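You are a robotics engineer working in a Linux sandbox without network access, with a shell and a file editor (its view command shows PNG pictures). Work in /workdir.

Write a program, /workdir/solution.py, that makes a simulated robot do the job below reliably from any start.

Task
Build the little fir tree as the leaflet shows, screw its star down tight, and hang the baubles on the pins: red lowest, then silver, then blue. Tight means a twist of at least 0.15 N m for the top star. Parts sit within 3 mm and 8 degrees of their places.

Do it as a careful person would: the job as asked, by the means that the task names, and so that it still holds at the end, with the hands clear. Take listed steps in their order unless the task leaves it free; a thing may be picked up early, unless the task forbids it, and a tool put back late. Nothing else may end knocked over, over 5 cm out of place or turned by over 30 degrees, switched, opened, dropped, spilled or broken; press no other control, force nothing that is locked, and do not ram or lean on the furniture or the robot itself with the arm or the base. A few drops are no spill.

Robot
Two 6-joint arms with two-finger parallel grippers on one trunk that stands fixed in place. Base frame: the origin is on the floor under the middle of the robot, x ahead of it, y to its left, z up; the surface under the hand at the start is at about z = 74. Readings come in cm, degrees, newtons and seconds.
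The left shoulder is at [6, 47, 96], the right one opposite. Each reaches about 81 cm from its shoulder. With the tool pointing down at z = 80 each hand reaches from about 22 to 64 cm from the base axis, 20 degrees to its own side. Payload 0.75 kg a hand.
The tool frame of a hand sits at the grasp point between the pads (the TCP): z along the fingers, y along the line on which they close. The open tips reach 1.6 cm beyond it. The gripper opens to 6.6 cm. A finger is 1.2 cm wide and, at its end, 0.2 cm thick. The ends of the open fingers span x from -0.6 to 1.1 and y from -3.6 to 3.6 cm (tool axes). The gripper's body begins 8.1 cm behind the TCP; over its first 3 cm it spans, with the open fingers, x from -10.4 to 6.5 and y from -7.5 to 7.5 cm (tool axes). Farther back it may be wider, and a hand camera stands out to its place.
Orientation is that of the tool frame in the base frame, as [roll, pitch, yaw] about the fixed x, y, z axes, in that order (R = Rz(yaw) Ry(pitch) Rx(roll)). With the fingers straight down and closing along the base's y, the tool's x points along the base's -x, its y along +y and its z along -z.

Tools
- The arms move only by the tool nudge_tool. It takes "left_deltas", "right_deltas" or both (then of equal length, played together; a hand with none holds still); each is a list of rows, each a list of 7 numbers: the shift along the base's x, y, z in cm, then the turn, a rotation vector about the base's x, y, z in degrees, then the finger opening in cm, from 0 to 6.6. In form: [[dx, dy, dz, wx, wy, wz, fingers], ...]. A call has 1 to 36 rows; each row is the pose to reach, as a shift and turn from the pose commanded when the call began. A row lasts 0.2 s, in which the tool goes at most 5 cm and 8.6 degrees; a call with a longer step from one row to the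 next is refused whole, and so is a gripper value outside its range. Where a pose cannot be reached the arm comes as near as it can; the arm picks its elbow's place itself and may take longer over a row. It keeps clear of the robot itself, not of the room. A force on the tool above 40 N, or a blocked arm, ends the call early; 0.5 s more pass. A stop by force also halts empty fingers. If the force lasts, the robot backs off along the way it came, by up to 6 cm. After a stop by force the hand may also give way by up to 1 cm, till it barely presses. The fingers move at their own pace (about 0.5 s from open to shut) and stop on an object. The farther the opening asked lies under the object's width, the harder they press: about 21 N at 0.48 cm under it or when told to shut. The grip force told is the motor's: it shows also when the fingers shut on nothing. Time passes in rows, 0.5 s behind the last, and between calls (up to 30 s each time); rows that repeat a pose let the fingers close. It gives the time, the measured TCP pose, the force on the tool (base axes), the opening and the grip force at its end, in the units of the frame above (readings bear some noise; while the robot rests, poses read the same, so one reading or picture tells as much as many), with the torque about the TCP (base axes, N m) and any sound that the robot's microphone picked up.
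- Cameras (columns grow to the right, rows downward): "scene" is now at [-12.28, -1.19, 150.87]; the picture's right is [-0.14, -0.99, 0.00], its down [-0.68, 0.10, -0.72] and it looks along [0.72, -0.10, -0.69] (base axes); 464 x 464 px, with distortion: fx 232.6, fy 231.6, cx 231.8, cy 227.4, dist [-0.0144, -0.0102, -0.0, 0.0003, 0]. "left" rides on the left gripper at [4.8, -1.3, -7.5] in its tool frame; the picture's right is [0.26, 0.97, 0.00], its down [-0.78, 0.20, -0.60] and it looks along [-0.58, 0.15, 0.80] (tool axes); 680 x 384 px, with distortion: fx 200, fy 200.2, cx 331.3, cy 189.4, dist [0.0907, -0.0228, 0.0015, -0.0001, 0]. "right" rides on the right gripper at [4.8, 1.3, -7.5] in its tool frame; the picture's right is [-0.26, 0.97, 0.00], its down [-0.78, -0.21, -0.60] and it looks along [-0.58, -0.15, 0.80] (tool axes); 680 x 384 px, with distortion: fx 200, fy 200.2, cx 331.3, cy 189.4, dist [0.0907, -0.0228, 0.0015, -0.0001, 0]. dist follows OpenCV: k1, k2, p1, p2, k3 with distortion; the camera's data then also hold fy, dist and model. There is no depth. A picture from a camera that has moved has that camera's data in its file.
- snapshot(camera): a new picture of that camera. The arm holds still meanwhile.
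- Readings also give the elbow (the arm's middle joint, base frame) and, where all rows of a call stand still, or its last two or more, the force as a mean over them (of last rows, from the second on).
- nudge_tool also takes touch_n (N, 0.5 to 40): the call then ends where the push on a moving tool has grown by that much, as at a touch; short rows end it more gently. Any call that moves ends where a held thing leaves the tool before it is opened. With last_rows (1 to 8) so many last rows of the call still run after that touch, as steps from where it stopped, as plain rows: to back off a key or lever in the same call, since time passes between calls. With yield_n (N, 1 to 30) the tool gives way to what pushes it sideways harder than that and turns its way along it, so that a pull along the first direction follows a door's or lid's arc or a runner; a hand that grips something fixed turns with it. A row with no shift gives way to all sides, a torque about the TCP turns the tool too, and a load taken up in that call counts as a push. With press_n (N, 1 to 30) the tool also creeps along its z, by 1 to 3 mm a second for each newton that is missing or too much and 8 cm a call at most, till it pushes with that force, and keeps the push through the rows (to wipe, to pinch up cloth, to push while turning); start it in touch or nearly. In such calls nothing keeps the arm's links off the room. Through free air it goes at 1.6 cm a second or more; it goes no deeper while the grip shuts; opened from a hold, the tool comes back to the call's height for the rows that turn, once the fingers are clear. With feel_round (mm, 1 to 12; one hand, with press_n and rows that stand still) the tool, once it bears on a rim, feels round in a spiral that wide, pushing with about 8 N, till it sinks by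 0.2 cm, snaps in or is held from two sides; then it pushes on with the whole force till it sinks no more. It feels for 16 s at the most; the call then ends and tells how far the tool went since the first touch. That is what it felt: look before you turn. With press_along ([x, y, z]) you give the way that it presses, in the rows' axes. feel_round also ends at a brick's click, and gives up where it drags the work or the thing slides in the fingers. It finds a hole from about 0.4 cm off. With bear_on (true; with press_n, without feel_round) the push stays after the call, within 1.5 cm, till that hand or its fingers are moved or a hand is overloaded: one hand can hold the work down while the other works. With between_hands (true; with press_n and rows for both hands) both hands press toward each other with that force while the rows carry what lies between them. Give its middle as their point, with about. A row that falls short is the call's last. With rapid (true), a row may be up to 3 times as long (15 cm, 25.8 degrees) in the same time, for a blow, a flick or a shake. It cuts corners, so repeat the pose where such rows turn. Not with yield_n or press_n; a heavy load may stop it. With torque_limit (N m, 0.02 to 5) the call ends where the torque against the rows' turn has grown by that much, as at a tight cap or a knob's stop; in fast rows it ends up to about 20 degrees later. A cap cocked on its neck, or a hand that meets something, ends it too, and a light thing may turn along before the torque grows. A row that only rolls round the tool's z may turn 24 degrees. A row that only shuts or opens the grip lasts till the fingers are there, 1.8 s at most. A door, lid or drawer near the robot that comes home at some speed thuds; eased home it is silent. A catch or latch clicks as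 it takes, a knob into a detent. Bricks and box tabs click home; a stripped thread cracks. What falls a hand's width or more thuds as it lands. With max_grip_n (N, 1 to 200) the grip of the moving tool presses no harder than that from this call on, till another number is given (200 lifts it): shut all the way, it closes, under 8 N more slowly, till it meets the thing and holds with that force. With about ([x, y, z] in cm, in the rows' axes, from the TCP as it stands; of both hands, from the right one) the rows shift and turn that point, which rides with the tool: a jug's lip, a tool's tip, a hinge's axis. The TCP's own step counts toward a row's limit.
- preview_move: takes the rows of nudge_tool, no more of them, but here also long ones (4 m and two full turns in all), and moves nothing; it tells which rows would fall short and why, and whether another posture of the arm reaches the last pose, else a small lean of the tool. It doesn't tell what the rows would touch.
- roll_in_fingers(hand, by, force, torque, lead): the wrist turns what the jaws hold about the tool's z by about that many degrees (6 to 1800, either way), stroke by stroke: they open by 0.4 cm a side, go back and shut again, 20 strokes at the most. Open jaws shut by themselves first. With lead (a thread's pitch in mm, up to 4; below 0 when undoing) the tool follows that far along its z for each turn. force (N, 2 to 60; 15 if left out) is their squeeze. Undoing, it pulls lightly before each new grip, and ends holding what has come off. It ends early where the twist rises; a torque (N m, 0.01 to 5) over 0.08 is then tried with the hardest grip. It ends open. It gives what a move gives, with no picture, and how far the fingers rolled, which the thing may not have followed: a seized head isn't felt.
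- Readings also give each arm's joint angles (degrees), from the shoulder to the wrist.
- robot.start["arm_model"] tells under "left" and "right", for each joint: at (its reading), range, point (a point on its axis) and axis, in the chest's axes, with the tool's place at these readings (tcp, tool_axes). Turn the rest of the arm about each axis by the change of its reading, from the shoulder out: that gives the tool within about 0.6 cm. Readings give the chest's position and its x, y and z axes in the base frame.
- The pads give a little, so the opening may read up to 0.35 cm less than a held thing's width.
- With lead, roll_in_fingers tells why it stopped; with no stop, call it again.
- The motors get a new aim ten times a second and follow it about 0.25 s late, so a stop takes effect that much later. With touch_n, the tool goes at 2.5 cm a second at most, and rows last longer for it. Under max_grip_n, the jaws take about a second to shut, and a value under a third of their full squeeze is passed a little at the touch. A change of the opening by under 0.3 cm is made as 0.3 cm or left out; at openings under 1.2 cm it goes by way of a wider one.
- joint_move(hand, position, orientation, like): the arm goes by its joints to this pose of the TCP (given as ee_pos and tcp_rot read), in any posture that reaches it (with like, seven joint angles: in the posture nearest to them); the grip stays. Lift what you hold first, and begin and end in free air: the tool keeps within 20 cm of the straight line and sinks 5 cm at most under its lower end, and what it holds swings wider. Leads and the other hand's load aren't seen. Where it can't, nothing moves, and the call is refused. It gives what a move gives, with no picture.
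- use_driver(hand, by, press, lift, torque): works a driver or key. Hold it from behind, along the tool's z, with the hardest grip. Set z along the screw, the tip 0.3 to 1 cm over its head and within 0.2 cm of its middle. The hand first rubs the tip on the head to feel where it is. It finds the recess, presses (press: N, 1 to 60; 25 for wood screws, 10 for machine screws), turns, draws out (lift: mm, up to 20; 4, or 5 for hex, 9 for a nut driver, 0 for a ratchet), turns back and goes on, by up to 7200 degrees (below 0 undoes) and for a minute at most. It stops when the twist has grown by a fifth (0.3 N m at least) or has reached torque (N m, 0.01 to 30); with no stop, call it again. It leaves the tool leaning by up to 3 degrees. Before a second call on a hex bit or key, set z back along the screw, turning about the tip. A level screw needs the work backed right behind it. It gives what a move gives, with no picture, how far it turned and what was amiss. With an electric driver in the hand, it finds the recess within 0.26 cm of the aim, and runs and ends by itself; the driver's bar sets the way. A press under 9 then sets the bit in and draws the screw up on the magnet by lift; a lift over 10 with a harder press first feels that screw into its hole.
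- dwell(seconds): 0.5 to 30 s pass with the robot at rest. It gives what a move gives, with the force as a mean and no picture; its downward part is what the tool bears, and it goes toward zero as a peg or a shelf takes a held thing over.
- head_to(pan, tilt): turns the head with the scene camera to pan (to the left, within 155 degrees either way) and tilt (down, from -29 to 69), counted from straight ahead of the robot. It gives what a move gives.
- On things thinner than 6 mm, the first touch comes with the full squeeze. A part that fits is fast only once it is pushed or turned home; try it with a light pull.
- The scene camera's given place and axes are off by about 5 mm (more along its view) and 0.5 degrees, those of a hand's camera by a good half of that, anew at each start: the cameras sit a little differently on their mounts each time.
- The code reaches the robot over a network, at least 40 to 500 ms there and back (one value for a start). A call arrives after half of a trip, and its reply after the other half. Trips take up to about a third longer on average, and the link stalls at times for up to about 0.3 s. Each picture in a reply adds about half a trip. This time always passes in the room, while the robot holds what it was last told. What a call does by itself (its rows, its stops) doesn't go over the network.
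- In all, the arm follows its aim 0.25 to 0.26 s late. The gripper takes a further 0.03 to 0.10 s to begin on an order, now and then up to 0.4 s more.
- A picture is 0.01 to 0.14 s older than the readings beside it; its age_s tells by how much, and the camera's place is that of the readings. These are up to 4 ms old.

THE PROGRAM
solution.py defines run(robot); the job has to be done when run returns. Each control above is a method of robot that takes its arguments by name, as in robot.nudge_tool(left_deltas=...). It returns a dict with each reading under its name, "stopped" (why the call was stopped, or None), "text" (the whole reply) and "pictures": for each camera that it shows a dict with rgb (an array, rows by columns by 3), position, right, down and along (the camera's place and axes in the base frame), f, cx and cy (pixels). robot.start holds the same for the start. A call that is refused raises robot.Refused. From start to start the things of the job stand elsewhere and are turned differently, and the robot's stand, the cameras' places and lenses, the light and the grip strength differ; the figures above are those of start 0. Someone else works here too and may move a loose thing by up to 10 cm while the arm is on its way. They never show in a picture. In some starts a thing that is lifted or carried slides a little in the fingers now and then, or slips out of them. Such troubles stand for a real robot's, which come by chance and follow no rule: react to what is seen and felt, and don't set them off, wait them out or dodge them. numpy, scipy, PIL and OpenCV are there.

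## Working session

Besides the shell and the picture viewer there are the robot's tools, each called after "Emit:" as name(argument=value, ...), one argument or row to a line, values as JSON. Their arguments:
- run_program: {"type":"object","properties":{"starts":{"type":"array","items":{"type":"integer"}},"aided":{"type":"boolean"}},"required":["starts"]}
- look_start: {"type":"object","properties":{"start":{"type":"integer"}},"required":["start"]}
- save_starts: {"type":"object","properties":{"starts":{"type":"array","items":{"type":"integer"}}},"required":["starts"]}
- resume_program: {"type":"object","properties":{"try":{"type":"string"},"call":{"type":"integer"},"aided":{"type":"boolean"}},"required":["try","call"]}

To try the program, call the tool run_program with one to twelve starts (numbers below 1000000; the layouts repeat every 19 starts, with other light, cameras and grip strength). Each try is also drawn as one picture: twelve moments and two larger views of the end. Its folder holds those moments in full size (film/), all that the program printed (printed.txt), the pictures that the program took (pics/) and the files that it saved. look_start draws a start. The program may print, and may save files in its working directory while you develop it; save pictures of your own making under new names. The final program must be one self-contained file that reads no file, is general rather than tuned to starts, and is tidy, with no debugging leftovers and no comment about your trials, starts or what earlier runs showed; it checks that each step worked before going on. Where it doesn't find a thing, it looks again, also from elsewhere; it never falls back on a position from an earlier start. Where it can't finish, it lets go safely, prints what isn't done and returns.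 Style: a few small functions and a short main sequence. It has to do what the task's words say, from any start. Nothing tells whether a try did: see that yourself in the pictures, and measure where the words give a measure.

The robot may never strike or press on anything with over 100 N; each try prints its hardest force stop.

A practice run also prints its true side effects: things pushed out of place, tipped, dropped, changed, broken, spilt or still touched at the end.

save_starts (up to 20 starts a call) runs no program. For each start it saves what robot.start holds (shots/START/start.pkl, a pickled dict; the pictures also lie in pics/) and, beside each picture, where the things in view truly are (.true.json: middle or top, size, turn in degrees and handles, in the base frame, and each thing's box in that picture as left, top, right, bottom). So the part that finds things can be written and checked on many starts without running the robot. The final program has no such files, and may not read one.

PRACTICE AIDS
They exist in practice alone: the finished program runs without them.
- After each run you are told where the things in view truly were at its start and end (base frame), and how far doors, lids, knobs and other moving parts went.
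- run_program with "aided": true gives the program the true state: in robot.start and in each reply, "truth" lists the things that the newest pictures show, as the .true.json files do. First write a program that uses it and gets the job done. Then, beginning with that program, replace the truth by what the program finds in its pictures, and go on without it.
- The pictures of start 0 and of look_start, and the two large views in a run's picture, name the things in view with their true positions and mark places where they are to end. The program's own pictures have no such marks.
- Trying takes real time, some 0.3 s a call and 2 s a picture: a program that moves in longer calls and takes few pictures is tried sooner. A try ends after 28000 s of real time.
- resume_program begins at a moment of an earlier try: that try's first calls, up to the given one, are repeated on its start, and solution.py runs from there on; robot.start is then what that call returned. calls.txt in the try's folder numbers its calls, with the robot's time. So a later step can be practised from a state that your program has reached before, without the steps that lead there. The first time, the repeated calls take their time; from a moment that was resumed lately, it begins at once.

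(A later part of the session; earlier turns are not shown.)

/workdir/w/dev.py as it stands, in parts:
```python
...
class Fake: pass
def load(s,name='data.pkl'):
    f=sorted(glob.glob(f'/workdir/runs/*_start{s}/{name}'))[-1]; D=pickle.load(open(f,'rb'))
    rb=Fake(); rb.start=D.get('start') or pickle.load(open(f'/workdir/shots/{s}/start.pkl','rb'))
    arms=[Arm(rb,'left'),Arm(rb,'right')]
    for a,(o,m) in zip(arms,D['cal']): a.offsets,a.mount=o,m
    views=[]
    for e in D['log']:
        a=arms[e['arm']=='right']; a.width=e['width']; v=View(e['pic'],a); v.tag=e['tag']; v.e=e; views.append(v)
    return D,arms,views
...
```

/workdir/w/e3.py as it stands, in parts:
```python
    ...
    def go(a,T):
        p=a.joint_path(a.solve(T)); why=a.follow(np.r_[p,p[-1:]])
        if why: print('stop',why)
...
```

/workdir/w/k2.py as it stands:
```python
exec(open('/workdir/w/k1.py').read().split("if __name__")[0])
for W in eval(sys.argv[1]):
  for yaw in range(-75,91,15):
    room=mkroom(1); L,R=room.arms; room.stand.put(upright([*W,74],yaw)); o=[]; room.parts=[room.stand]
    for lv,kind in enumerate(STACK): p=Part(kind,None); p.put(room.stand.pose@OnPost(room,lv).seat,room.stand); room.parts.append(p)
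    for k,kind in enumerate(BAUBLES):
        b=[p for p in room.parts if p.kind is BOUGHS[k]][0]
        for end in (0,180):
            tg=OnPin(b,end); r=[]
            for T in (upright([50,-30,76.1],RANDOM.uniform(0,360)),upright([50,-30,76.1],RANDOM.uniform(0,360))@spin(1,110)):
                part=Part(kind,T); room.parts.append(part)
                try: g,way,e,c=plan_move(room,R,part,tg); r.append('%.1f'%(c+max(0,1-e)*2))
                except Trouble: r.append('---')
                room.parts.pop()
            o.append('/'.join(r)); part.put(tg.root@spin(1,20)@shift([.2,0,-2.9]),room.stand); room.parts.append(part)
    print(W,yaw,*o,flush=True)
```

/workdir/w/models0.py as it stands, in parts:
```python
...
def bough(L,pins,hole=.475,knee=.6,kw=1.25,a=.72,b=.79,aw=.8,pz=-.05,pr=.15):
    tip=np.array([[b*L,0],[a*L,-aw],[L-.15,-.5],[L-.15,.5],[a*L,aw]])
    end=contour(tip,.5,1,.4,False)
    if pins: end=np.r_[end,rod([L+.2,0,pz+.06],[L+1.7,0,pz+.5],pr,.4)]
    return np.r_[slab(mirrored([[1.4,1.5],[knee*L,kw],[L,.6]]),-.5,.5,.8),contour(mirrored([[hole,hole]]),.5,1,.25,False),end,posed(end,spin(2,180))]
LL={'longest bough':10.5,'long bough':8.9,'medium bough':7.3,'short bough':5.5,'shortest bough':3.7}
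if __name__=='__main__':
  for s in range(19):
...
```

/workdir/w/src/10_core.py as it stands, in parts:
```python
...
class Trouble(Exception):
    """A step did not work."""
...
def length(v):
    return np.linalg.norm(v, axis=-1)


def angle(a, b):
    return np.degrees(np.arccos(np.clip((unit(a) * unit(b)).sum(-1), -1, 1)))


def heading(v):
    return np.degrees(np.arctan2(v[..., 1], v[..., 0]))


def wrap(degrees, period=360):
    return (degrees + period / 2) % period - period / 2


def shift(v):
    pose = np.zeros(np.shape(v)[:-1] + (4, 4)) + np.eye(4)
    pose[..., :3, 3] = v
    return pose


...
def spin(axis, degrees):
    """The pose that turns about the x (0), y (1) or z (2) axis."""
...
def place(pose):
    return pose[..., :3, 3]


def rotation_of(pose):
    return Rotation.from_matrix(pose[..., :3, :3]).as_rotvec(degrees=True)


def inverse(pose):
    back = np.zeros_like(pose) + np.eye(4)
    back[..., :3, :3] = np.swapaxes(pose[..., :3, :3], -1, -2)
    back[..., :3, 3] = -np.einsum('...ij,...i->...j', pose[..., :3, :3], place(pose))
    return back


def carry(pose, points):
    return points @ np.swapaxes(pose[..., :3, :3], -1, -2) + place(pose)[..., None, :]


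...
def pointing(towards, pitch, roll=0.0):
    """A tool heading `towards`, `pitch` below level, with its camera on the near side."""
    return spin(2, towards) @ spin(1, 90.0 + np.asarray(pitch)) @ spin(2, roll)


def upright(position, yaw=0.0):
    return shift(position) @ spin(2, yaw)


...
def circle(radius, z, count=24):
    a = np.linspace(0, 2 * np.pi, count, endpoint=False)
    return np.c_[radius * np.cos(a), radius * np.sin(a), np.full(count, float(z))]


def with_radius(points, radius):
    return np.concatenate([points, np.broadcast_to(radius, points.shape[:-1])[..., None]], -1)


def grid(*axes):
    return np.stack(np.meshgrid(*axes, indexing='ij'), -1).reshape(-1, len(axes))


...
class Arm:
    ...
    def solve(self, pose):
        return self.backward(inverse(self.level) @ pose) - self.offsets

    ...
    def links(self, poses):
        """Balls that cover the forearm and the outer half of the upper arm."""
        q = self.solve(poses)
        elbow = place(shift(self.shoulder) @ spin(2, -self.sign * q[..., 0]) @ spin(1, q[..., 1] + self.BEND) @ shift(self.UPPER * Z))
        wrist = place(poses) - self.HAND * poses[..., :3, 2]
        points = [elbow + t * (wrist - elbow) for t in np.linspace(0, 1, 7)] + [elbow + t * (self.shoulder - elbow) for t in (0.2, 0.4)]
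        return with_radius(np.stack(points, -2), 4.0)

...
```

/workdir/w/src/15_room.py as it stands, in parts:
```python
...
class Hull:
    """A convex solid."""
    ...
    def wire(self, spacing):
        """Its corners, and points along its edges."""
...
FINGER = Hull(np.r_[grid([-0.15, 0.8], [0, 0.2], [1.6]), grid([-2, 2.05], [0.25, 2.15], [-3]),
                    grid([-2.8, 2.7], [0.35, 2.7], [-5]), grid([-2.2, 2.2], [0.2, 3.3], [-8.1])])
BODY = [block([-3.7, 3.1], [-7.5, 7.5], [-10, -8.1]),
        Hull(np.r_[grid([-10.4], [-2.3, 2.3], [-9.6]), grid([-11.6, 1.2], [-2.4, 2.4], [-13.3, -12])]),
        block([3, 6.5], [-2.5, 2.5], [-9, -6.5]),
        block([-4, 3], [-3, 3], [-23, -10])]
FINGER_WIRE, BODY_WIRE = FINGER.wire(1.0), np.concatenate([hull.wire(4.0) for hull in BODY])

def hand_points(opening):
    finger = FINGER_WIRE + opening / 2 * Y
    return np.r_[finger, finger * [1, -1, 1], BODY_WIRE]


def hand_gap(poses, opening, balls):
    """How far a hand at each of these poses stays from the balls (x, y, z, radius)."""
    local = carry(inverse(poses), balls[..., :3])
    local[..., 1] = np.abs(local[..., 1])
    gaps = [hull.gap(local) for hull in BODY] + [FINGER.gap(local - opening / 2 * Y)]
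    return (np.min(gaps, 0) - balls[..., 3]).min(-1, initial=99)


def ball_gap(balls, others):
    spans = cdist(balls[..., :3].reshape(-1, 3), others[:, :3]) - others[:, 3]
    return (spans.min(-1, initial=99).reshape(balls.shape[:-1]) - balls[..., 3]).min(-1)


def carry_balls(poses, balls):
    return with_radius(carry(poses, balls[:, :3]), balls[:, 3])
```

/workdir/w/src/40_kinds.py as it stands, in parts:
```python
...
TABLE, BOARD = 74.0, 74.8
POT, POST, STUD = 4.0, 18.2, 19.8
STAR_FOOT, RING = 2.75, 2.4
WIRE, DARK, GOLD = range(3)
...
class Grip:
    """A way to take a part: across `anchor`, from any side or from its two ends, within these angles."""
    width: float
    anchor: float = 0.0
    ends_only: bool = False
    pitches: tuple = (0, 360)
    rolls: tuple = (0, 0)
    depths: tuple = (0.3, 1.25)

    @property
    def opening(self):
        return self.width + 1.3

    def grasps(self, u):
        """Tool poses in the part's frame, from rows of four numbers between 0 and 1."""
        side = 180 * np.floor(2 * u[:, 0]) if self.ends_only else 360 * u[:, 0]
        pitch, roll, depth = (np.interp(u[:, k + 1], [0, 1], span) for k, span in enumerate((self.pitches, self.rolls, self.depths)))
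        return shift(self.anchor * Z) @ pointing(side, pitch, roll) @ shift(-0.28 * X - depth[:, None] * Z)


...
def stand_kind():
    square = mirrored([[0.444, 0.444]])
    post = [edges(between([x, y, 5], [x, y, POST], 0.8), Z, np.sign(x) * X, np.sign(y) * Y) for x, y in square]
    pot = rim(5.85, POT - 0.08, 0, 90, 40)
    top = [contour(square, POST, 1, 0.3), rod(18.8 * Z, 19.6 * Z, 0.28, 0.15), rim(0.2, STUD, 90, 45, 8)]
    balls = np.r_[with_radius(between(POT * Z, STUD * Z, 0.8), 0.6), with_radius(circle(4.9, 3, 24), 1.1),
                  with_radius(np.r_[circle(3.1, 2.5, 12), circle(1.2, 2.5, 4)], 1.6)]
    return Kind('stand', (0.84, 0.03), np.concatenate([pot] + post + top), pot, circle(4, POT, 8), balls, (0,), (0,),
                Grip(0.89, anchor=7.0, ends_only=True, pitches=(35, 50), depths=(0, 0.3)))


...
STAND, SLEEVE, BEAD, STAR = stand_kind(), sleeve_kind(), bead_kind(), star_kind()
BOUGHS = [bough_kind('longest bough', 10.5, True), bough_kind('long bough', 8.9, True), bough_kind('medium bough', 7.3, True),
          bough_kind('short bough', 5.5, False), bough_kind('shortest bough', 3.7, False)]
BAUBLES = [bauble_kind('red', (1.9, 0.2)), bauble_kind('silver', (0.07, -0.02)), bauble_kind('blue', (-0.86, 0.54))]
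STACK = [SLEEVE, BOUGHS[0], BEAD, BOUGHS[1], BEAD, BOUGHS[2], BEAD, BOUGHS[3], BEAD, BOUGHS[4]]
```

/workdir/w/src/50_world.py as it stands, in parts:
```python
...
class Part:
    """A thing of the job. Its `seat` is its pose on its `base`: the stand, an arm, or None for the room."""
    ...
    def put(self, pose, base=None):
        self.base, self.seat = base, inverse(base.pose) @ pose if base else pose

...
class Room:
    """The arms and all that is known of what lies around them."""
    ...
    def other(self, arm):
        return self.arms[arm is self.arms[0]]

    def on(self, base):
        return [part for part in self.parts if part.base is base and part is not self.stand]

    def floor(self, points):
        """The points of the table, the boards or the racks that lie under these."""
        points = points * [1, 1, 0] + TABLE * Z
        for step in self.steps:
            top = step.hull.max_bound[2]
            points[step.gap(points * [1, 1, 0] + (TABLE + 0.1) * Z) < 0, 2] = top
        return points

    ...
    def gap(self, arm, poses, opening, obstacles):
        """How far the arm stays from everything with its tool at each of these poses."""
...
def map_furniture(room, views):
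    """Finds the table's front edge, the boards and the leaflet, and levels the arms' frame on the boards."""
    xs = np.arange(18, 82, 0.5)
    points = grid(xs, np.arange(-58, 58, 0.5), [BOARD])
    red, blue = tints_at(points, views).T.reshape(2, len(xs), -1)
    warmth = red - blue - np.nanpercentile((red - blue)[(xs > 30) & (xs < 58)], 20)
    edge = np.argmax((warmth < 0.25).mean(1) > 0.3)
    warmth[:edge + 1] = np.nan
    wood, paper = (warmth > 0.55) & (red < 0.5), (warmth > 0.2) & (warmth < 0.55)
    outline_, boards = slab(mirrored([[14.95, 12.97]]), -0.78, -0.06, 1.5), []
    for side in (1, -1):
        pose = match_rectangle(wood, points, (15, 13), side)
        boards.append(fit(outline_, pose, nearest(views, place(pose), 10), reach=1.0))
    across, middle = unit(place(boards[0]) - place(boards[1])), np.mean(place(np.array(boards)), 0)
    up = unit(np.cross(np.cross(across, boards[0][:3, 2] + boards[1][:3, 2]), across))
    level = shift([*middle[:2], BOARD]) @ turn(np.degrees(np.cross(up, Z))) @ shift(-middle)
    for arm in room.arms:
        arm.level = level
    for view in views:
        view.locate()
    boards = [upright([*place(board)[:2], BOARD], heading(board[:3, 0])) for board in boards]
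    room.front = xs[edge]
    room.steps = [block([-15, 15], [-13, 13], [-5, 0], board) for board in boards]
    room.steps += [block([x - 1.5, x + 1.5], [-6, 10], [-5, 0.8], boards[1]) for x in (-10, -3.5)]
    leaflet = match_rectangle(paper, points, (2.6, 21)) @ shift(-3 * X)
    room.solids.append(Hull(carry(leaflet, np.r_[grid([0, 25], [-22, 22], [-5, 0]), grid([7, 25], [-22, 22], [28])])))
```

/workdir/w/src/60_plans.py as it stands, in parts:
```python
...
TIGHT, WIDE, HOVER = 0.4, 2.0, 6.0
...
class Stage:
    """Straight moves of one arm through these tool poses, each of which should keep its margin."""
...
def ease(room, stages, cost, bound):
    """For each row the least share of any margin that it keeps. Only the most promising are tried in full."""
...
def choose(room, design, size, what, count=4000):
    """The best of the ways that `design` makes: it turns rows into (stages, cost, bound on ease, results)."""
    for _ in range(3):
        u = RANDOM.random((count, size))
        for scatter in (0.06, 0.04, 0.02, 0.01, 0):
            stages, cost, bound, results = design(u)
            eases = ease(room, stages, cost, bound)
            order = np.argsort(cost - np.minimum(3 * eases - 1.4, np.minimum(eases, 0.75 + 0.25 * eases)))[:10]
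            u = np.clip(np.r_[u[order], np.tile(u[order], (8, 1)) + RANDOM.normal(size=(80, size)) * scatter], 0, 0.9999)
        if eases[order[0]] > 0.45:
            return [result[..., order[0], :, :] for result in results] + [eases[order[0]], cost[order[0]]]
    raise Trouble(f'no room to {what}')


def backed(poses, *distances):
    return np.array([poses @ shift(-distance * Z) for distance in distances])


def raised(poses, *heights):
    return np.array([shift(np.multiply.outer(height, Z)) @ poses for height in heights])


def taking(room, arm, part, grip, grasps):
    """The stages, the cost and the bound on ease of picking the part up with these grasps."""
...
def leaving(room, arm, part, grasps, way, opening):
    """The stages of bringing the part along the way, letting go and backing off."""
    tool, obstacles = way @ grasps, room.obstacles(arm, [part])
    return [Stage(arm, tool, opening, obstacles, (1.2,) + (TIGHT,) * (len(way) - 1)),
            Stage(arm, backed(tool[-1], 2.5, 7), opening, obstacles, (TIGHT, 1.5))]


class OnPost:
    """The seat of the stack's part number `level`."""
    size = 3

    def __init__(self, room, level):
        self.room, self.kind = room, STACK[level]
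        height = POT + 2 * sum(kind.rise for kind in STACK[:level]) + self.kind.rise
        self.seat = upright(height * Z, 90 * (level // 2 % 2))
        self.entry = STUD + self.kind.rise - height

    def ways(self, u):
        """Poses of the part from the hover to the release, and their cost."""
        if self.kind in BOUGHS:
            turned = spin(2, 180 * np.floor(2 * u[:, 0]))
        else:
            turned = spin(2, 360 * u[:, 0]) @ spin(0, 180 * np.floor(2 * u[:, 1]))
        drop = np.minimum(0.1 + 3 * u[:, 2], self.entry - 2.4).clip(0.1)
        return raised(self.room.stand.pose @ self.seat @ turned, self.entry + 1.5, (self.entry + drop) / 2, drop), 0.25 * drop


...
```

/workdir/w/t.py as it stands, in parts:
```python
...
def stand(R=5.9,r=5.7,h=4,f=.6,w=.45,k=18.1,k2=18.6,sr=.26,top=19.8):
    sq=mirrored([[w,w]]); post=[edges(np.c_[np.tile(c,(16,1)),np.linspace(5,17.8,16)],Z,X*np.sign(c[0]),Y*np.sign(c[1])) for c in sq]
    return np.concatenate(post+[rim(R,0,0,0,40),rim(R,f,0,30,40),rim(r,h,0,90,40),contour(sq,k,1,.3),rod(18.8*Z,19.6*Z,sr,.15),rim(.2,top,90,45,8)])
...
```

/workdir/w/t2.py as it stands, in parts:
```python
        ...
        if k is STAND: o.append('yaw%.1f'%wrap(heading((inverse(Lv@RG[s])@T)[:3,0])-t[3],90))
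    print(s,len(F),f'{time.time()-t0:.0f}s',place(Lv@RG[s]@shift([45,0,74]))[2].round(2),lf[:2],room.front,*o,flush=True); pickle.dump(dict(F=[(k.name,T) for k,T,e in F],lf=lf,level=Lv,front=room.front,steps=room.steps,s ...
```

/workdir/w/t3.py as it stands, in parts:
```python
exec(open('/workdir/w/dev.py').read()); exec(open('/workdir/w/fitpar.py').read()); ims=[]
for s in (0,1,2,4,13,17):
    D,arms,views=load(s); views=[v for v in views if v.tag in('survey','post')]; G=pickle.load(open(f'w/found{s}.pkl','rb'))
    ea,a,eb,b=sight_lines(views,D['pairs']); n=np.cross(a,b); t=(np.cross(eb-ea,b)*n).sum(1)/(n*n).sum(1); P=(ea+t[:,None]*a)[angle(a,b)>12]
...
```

```bash
cd /workdir
python - <<'E'
p='/workdir/w/src/50_world.py'; s=open(p).read()
s=s.replace("np.r_[grid([0, 25], [-22, 22], [-5, 0]), grid([7, 25], [-22, 22], [28])]","np.r_[grid([0, 28], [-22, 22], [-5, 0]), grid([14.5, 28], [-22, 22], [27])]")
open(p,'w').write(s)
p='/workdir/w/src/15_room.py'; s=open(p).read()
s=s.replace("FINGER_WIRE, BODY_WIRE = FINGER.wire(1.0), np.concatenate([hull.wire(4.0) for hull in BODY])","FINGER_WIRE = np.r_[FINGER.wire(2.5), [point for point in FINGER.wire(0.5) if point[2] > -1.5]]\nBODY_WIRE = np.concatenate([hull.wire(4.0) for hull in BODY])")
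open(p,'w').write(s)
p='/workdir/w/src/40_kinds.py'; s=open(p).read()
s=s.replace("""    \"\"\"A way to take a part: across `anchor`, from any side or from its two ends, within these angles.\"\"\"""","""    \"\"\"A way to take a part: across its axis at the height `anchor`, from one of so many sides, within these angles.\"\"\"""")
s=s.replace("    ends_only: bool = False\n","    sides: int = 360\n").replace("    depths: tuple = (0.3, 1.25)\n","    depths: tuple = (0.3, 1.25)\n    pad: float = 0.28\n")
s=s.replace("side = 180 * np.floor(2 * u[:, 0]) if self.ends_only else 360 * u[:, 0]","side = 360 / self.sides * np.floor(self.sides * u[:, 0])").replace("-0.28 * X","-self.pad * X")
s=s.replace("anchor=7.0, ends_only=True","anchor=7.0, sides=4").replace("ends_only=True","sides=2")
s+="BY_PLATE = Grip(0.8, anchor=0.3, sides=2, pitches=(90, 90), depths=(0.5, 0.7), pad=0.0)\n"
open(p,'w').write(s)
p='/workdir/w/src/60_plans.py'; s=open(p).read()
s=s[:s.index('class OnPost')]+'''class Target:
    """Where a part is to go. `ways` makes its poses from the hover to the release, their cost and a bound on their ease."""
    size, grip = 0, None

    def __init__(self, room, kind):
        self.room, self.kind, self.grip = room, kind, self.grip or kind.grip


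class OnPost(Target):
    """The seat of the stack's part number `level`."""
    size = 3

    def __init__(self, room, level):
        super().__init__(room, STACK[level])
        height = POT + 2 * sum(kind.rise for kind in STACK[:level]) + self.kind.rise
        self.seat = upright(height * Z, 90 * (level // 2 % 2))
        self.entry = STUD + self.kind.rise - height

    def ways(self, u):
        if self.kind in BOUGHS:
            turned = spin(2, 180 * np.floor(2 * u[:, 0]))
        else:
            turned = spin(2, 360 * u[:, 0]) @ spin(0, 180 * np.floor(2 * u[:, 1]))
        drop = np.minimum(0.1 + 3 * u[:, 2], self.entry - 2.4).clip(0.1)
        return raised(self.room.stand.pose @ self.seat @ turned, self.entry + 1.5, (self.entry + drop) / 2, drop), 0.25 * drop, 9


class OnStud(Target):
    """The star's place, a thread's length above its seat."""
    size, grip = 1, BY_PLATE

    def ways(self, u):
        return raised(upright(place(self.room.stand.pose) + (STUD + STAR_FOOT) * Z, 360 * u[:, 0]), 1.5, 0), 0, 9


class OnPin(Target):
    """The pin at one end (0 or 180 degrees) of a bough."""
    size = 4

    def __init__(self, room, kind, bough, end):
        super().__init__(room, kind)
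        self.bough, self.end = bough, end

    @property
    def root(self):
        """The pose at the pin's root, with x along the pin."""
        return self.bough.pose @ spin(2, self.end) @ shift([self.bough.kind.reach + 0.1, 0, -0.07]) @ spin(1, -PIN_SLOPE)

    def ways(self, u):
        swing, twist, tip = (2 * u[:, :3] - 1).T * [[60], [35], [22]]
        hanging = spin(0, swing) @ spin(1, tip) @ spin(2, twist + 180 * np.floor(2 * u[:, 3])) @ shift(-RING * Z)
        way = np.array([self.root @ shift([along, 0, down]) @ hanging for along, down in ((4, 0), (2.2, 0), (0.75, 0), (0.7, -0.25))])
        return way, (swing / 70) ** 2 + (twist / 45) ** 2 + 0.3 * ((tip - 10) / 30) ** 2, 9


class OnTable(Target):
    """A free, flat spot away from the tree, where a part can be laid as it lies now."""
    size = 3

    def __init__(self, room, part, tree):
        super().__init__(room, part.kind)
        self.part, self.tree, self.lying = part, tree, shift(-place(part.pose)) @ part.pose

    def ways(self, u):
        room, balls = self.room, carry_balls(self.lying, self.kind.balls)
        spots = room.floor(np.c_[room.front + 8 + 30 * u[:, 0], 96 * u[:, 1] - 48, u[:, 0]])
        flat = np.ptp(room.floor(spots[:, None] + circle(3.5, 0, 8))[..., 2], axis=1) < 0.1
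        apart = ball_gap(with_radius(spots[:, None], length(balls).max()), room.obstacles(skip=[self.part]))
        pose = upright(spots + (0.2 - (balls[:, 2] - balls[:, 3]).min()) * Z, 360 * u[:, 2]) @ self.lying
        return raised(pose, 4, 0), 0, np.minimum(apart / 3, length((spots - self.tree)[:, :2]) - 20) - 9 * ~flat


class WorkSpot(Target):
    """A place on the table where both arms reach the whole tree and one comes straight down on its top."""
    size, YAW = 2, -40

    def ways(self, u):
        room, (left, right) = self.room, self.room.arms
        spots = np.c_[room.front + 6.5 + 20 * u[:, 0], 30 * u[:, 1] - 12, np.full(len(u), TABLE)]
        boards = np.min([step.gap(spots) for step in room.steps], 0)
        loose = ball_gap(with_radius(spots[:, None], 0.0), room.obstacles(skip=[room.stand]))
        cost = 0.08 * length(spots - right.shoulder) + 0.15 * np.maximum(36 - spots[:, 0], 0) + 0.2 * np.maximum(10 - loose, 0)
        bound = np.minimum(boards - 5.7, 54.5 - length((spots - left.shoulder)[:, :2]))
        return raised(upright(spots, self.YAW), 2.5, 0), cost, bound


def plan_move(room, arm, part, target):
    """A grasp that both picks the part up and brings it to its target."""
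    def design(u):
        grasps, (way, price, limit) = target.grip.grasps(u), target.ways(u[:, 4:])
        stages, cost, bound = taking(room, arm, part, target.grip, grasps)
        stages += leaving(room, arm, part, grasps, way, target.grip.opening)
        return stages, cost + price, np.minimum(bound, limit), [grasps, way]
    return choose(room, design, 4 + target.size, f'move the {part.kind.name}', count=12000)


def plan_placing(room, arm, part, target, stay=0.0):
    """The way to the target for a part as it sits in the hand; `stay` weighs keeping the hand as it is turned now."""
    def design(u):
        way, cost, bound = target.ways(u)
        grasp = inverse(part.seat)
        cost = cost + stay * length(rotation_of(way[0] @ inverse(part.pose)))
        return leaving(room, arm, part, grasp, way, target.grip.opening), cost, bound, [way]
    return choose(room, design, target.size, f'place the {part.kind.name}', count=1500)


def plan_second_grasp(room, arm, part, first, target):
    """A grasp for the target that can be made while the other hand holds the part with the grasp `first`."""
    grip, holder = target.grip, with_radius(carry(first, hand_points(part.kind.grip.width)), 0.0)
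    opened = with_radius(carry(first, hand_points(part.kind.grip.opening)), 0.0)

    def design(u):
        grasps, (way, cost, bound) = grip.grasps(u), target.ways(u[:, 4:])
        gaps = [hand_gap(grasps, grip.width, part.kind.balls) + 0.5, hand_gap(grasps, grip.opening, part.kind.balls),
                hand_gap(grasps, grip.width, opened), hand_gap(grasps, grip.width, holder)]
        gaps += [hand_gap(poses, grip.opening, holder) for poses in backed(grasps, 0, 2)]
        gaps.append(hand_gap(grasps, grip.width, carry_balls(first @ shift(-2 * Z) @ inverse(first), opened)))
        return leaving(room, arm, part, grasps, way, grip.opening), cost, np.minimum(np.min(gaps, 0) / TIGHT, bound), [grasps]
    return choose(room, design, 4 + target.size, f'take the {part.kind.name} over', count=3000)


def plan_meeting(room, part, giver, first, second):
    """A pose of the part at which one hand can give it and the other can take it."""
    obstacles = room.obstacles(skip=[part])

    def design(u):
        poses = shift([26, -20, 86] + u[:, :3] * [28, 40, 30]) @ pointing(360 * u[:, 3], 180 * u[:, 4] - 90, 360 * u[:, 5])
        holds = ((giver, poses @ first), (room.other(giver), poses @ second))
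        stages = [Stage(arm, backed(tool, 0, HOVER), 4.0, obstacles, (2 * WIDE, WIDE)) for arm, tool in holds]
        one, two = (arm.links(tool) for arm, tool in holds)
        apart = length(one[:, :, None, :3] - two[:, None, :, :3]).min((1, 2)) - 8
        return stages, 0.02 * (poses[:, 2, 3] - 86), apart / 8, [poses]
    return choose(room, design, 6, f'hand the {part.kind.name} over', count=12000)


def plan_handover(room, giver, part, target):
    """A grasp to pick the part up with, from which the other hand can take it to its target."""
    for _ in range(6):
        liking = RANDOM.normal(size=3) * 0.4

        def design(u):
            grasps = part.kind.grip.grasps(u)
            stages, cost, bound = taking(room, giver, part, part.kind.grip, grasps)
            return stages, grasps[:, :3, 2] @ liking + cost, bound, [grasps]
        first = choose(room, design, 4, f'pick the {part.kind.name} up')[0]
        try:
            second = plan_second_grasp(room, room.other(giver), part, first, target)
            m = plan_meeting(room, part, giver, first, second[0])
            return first, second, m, _
        except Trouble as x:
            print(x)
            continue
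    raise Trouble(f'no way to hand the {part.kind.name} over')
'''
s=s.replace("stages, cost, bound, results = design(u)\n","stages, cost, bound, results = design(u)\n            cost = cost + np.zeros(len(u))\n")
open(p,'w').write(s)
p='/workdir/w/src/40_kinds.py'; s=open(p).read()
s=s.replace("STAR_FOOT, RING = 2.75, 2.4","STAR_FOOT, RING, PIN_SLOPE = 2.75, 2.4, 20"); open(p,'w').write(s)
E
cat > w/k1.py <<'E'
exec(open('/workdir/w/dev.py').read())
KINDS={k.name:k for k in [STAND,STAR,BEAD,SLEEVE]+BOUGHS+BAUBLES}
def mkroom(s):
    rb=Fake(); rb.start=pickle.load(open(f'/workdir/shots/{s}/start.pkl','rb')); G=pickle.load(open(f'w/found{s}.pkl','rb'))
    room=Room(rb); room.front,room.steps,room.solids=G['front'],G['steps'],G['solids']
    P=room.solids[-1].hull.points.copy()
    if P[8,0]-P[0,0]<10: P[8:10]+=7.5*X-Z; room.solids[-1]=Hull(P)
    room.parts=[Part(KINDS[n],T) for n,T in G['F']]
    if room.parts[0].kind is not STAND: room.parts.insert(0,Part(STAND,shift([41,8,74])))
    room.stand=room.parts[0]
    for a in room.arms: a.joints=a.goal=a.solve(shift([26,36*a.sign,108])@pointing(-20*a.sign,85))
    return room
def pit(T): return '%.0f'%(90-angle(T[:3,2],-Z))
def attempt(room,part,tg):
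    L,R=room.arms; a=L if place(part.pose)[1]>15 else R; txt=part.kind.name[:3]; c=9
    try:
        g,way,e,c=plan_move(room,a,part,tg); txt+=f' e{e:.1f} c{c:.1f} p{pit(part.pose@g)}>{pit(way[-1]@g)}'
    except Trouble as x: txt+=' NO'
    if c>1.5:
        try: f,(s2,e2,c2),(m,e3,c3),n=plan_handover(room,a,part,tg); txt+=f' H{n} e{e2:.1f} c{c2:.1f} e{e3:.1f} {place(m).round()}'
        except Trouble as x: txt+=f' H-FAIL{place(part.pose)}{angle(part.pose[:3,2],Z):.0f}'
    return txt
if __name__=='__main__':
  for s in map(int,sys.argv[1:]):
    room=mkroom(s); L,R=room.arms; o=[]; t0=time.time(); st=room.stand
    st.put(upright(place(st.pose),WorkSpot.YAW+wrap(heading(st.pose[:3,0])-WorkSpot.YAW,90)))
    for a in (L,R):
        try: g,way,e,c=plan_move(room,a,st,WorkSpot(room,STAND)); o.append(f'W{a.side} {place(way[-1])} e{e:.1f} c{c:.1f} near {ball_gap(with_radius(place(way[-1])[None],0.),room.obstacles(skip=[st])):.1f}'); W=way[-1]
        except Trouble: o.append('W NO')
    st.put(W)
    for lv,kind in enumerate(STACK):
        part=[p for p in room.on(None) if p.kind is kind][0]; tg=OnPost(room,lv); o.append(attempt(room,part,tg)); part.put(room.stand.pose@tg.seat,room.stand)
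    part=[p for p in room.on(None) if p.kind is STAR][0]; o.append(attempt(room,part,OnStud(room,STAR))); part.put(st.pose@shift(21.55*Z),st)
    for k,kind in enumerate(BAUBLES):
        b=[p for p in room.parts if p.kind is BOUGHS[k]][0]
        for end in (0,180):
            part=([p for p in room.on(None) if p.kind is kind]+[None])[0]; tg=OnPin(room,kind,b,end)
            if not part: continue
            o.append(attempt(room,part,tg)); part.put(tg.root@spin(1,20)@shift([.2,0,-2.9]),room.stand)
    print(s,f'{time.time()-t0:.0f}s',' | '.join(o),flush=True)
E
export OMP_NUM_THREADS=1 OPENBLAS_NUM_THREADS=1; (python w/k1.py 0 1 > w/o1.txt &  python w/k1.py 18 4 > w/o2.txt; wait); cat w/o1.txt w/o2.txt
```

```text
no room to take the star over
no room to take the star over
no room to take the star over
no room to take the star over
no room to take the star over
no room to take the star over
0 31s Wleft [31.13 -0.06 74.  ] e0.9 c5.3 near 14.7 | Wright [31.78  0.07 74.  ] e0.9 c5.3 near 14.2 | sle e1.0 c0.7 p79>10 | lon e1.1 c0.5 p58>58 | bea e0.8 c0.8 p59>59 | lon NO H-FAIL[57.27 25.44 75.7 ]19 | bea e0.9 c0.7 p78>82 | med e1.0 c0.4 p90>90 | bea e0.9 c0.7 p78>77 | sho e1.1 c0.4 p90>90 | bea e1.2 c0.7 p90>89 | sho e1.1 c0.4 p90>90 | sta NO H-FAIL[ 29.48 -31.69  75.29]113 | red e1.1 c0.5 p36>46 | red e0.5 c1.8 p40>84 H0 e0.9 c0.1 e1.5 [54. -4. 89.] | sil NO H0 e0.8 c0.5 e1.5 [50. -2. 89.] | sil e0.9 c0.4 p49>41 | blu e1.3 c0.6 p71>72 | blu e1.3 c1.1 p79>67
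1 21s Wleft [36.03  5.92 74.  ] e0.9 c5.2 near 17.9 | Wright [33.15  0.82 74.  ] e0.9 c5.2 near 18.1 | sle e0.9 c0.8 p43>27 | lon e1.1 c0.5 p58>58 | bea e1.0 c0.7 p60>58 | lon e1.0 c0.5 p39>40 | bea e1.0 c0.7 p75>75 | med e1.0 c0.4 p90>90 | bea e1.1 c0.7 p70>69 | sho e1.1 c0.4 p90>90 | bea e1.2 c0.6 p88>89 | sho e1.1 c0.4 p90>90 | sta NO H-FAIL[ 59.73 -31.04  75.19]90 | red e1.2 c0.5 p54>57 | red NO H0 e1.3 c0.1 e1.5 [51. -1. 88.] | sil NO H0 e0.9 c0.8 e1.4 [53. -2. 93.] | sil e1.2 c0.5 p73>76 | blu e1.3 c0.5 p56>73 | blu e0.7 c0.5 p73>64
18 22s Wleft [36.   2.9 74. ] e0.9 c5.0 near 17.9 | Wright [38.43  6.52 74.  ] e0.6 c5.4 near 15.3 | sle e0.9 c0.6 p45>44 | lon e0.8 c0.5 p60>60 | bea e0.7 c0.9 p59>60 | lon NO H-FAIL[57.04 38.37 75.71]17 | bea e1.2 c0.6 p74>19 | med e1.0 c0.4 p90>90 | bea e1.1 c0.8 p66>23 | sho e1.1 c0.5 p89>90 | bea e0.9 c0.5 p76>14 | sho e1.1 c0.4 p90>90 | sta NO H0 e0.5 c0.0 e1.5 [ 35. -20.  92.] | red e1.3 c0.6 p60>60 | red NO H0 e0.8 c0.8 e1.5 [ 44. -16.  92.] | sil NO H0 e0.8 c0.3 e1.4 [ 39. -19.  89.] | sil e1.0 c0.6 p64>77 | blu e1.3 c0.7 p44>48 | blu e1.3 c0.6 p88>68
no room to take the star over
4 24s Wleft [35.98  2.69 74.  ] e0.9 c5.0 near 14.4 | Wright [35.99  8.97 74.  ] e0.9 c5.5 near 15.6 | sle e0.9 c0.6 p42>43 | lon e0.7 c0.6 p61>61 | bea e1.0 c0.8 p61>60 | lon NO H-FAIL[60.05 31.6  75.27]1 | bea e0.8 c0.6 p67>67 | med e1.0 c0.5 p90>85 | bea e0.9 c0.7 p78>45 | sho e1.1 c0.4 p89>90 | bea e1.2 c0.7 p62>32 | sho e1.1 c0.4 p90>90 | sta NO H1 e0.5 c0.0 e1.5 [27. -9. 89.] | red e1.2 c1.2 p86>23 | red NO H0 e1.3 c0.1 e1.3 [ 32. -18.  91.] | sil NO H0 e1.3 c0.5 e1.5 [ 29. -17.  92.] | sil e0.9 c0.7 p56>42 | blu e1.3 c0.6 p54>57 | blu e1.3 c0.7 p82>56
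```

```bash
cd /workdir; ls -la w w/src; wc -l w/src/*.py
```

```text
w:
total 162476
drwxr-xr-x 3 agent agent     4096 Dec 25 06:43 .
drwxr-xr-x 8 agent agent     4096 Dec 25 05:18 ..
-rw-r--r-- 1 agent agent  2609901 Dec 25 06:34 a.png
-rw-r--r-- 1 agent agent     4188 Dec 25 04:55 ba.py
-rw-r--r-- 1 agent agent 54442201 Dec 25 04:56 ba_010_start1.pkl
-rw-r--r-- 1 agent agent 54321535 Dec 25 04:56 ba_010_start3.pkl
-rw-r--r-- 1 agent agent 54540514 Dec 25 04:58 ba_010_start8.pkl
-rw-r--r-- 1 agent agent     6210 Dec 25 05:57 boards.pkl
-rwxr-xr-x 1 agent agent      156 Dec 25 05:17 build.sh
-rw-r--r-- 1 agent agent     8355 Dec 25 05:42 cal.py
-rw-r--r-- 1 agent agent     3193 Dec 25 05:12 design.py
-rw-r--r-- 1 agent agent     2104 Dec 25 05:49 dev.py
-rw-r--r-- 1 agent agent     1538 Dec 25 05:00 e1.py
-rw-r--r-- 1 agent agent     4007 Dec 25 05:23 e2.py
-rw-r--r-- 1 agent agent     2044 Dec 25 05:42 e3.py
-rw-r--r-- 1 agent agent     2473 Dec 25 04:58 fitm.py
-rw-r--r-- 1 agent agent     1935 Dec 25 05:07 fitm2.py
-rw-r--r-- 1 agent agent     1329 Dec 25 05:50 fitpar.py
-rw-r--r-- 1 agent agent    13461 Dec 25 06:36 found0.pkl
-rw-r--r-- 1 agent agent    13461 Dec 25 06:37 found1.pkl
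-rw-r--r-- 1 agent agent    13461 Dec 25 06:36 found10.pkl
-rw-r--r-- 1 agent agent    13461 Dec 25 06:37 found11.pkl
-rw-r--r-- 1 agent agent    13279 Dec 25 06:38 found12.pkl
-rw-r--r-- 1 agent agent    13461 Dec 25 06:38 found13.pkl
-rw-r--r-- 1 agent agent    13461 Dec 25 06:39 found14.pkl
-rw-r--r-- 1 agent agent    13115 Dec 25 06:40 found15.pkl
-rw-r--r-- 1 agent agent    13461 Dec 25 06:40 found16.pkl
-rw-r--r-- 1 agent agent    13273 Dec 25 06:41 found17.pkl
-rw-r--r-- 1 agent agent    13461 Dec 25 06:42 found18.pkl
-rw-r--r-- 1 agent agent    13461 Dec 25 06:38 found2.pkl
-rw-r--r-- 1 agent agent    13461 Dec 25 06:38 found3.pkl
-rw-r--r-- 1 agent agent    13461 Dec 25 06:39 found4.pkl
-rw-r--r-- 1 agent agent    13461 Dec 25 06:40 found5.pkl
-rw-r--r-- 1 agent agent    13461 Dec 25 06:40 found6.pkl
-rw-r--r-- 1 agent agent    13461 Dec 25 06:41 found7.pkl
-rw-r--r-- 1 agent agent    13461 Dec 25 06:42 found8.pkl
-rw-r--r-- 1 agent agent    13461 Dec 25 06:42 found9.pkl
-rw-r--r-- 1 agent agent     2580 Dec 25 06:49 k1.py
-rw-r--r-- 1 agent agent     1025 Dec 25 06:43 k2.py
-rw-r--r-- 1 agent agent     3301 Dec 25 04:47 lib0.py
-rw-r--r-- 1 agent agent     2941 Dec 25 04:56 mask.png
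-rw-r--r-- 1 agent agent      587 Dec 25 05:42 mkcal.py
-rw-r--r-- 1 agent agent     1469 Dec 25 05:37 models0.py
-rw-r--r-- 1 agent agent     1299 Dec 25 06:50 o1.txt
-rw-r--r-- 1 agent agent     1162 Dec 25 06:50 o2.txt
-rw-r--r-- 1 agent agent     3200 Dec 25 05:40 rigid.pkl
-rw-r--r-- 1 agent agent      690 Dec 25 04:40 sheet.py
drwxr-xr-x 2 agent agent     4096 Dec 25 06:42 src
-rw-r--r-- 1 agent agent     1186 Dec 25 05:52 stars.pkl
-rw-r--r-- 1 agent agent     2365 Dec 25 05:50 t.py
-rw-r--r-- 1 agent agent     1369 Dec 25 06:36 t2.py
-rw-r--r-- 1 agent agent      863 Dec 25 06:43 t3.py
-rw-r--r-- 1 agent agent      692 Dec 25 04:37 truth.py

w/src:
total 76
drwxr-xr-x 2 agent agent  4096 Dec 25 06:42 .
drwxr-xr-x 3 agent agent  4096 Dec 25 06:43 ..
-rw-r--r-- 1 agent agent 11182 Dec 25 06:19 10_core.py
-rw-r--r-- 1 agent agent  2789 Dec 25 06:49 15_room.py
-rw-r--r-- 1 agent agent  7245 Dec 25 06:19 20_view.py
-rw-r--r-- 1 agent agent  6956 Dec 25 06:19 30_shapes.py
-rw-r--r-- 1 agent agent  7063 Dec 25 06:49 40_kinds.py
-rw-r--r-- 1 agent agent  4939 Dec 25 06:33 45_find.py
-rw-r--r-- 1 agent agent  5456 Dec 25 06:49 50_world.py
-rw-r--r-- 1 agent agent 11159 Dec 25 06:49 60_plans.py
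  287 w/src/10_core.py
   65 w/src/15_room.py
  151 w/src/20_view.py
  136 w/src/30_shapes.py
  127 w/src/40_kinds.py
  105 w/src/45_find.py
  109 w/src/50_world.py
  228 w/src/60_plans.py
 1208 total
```

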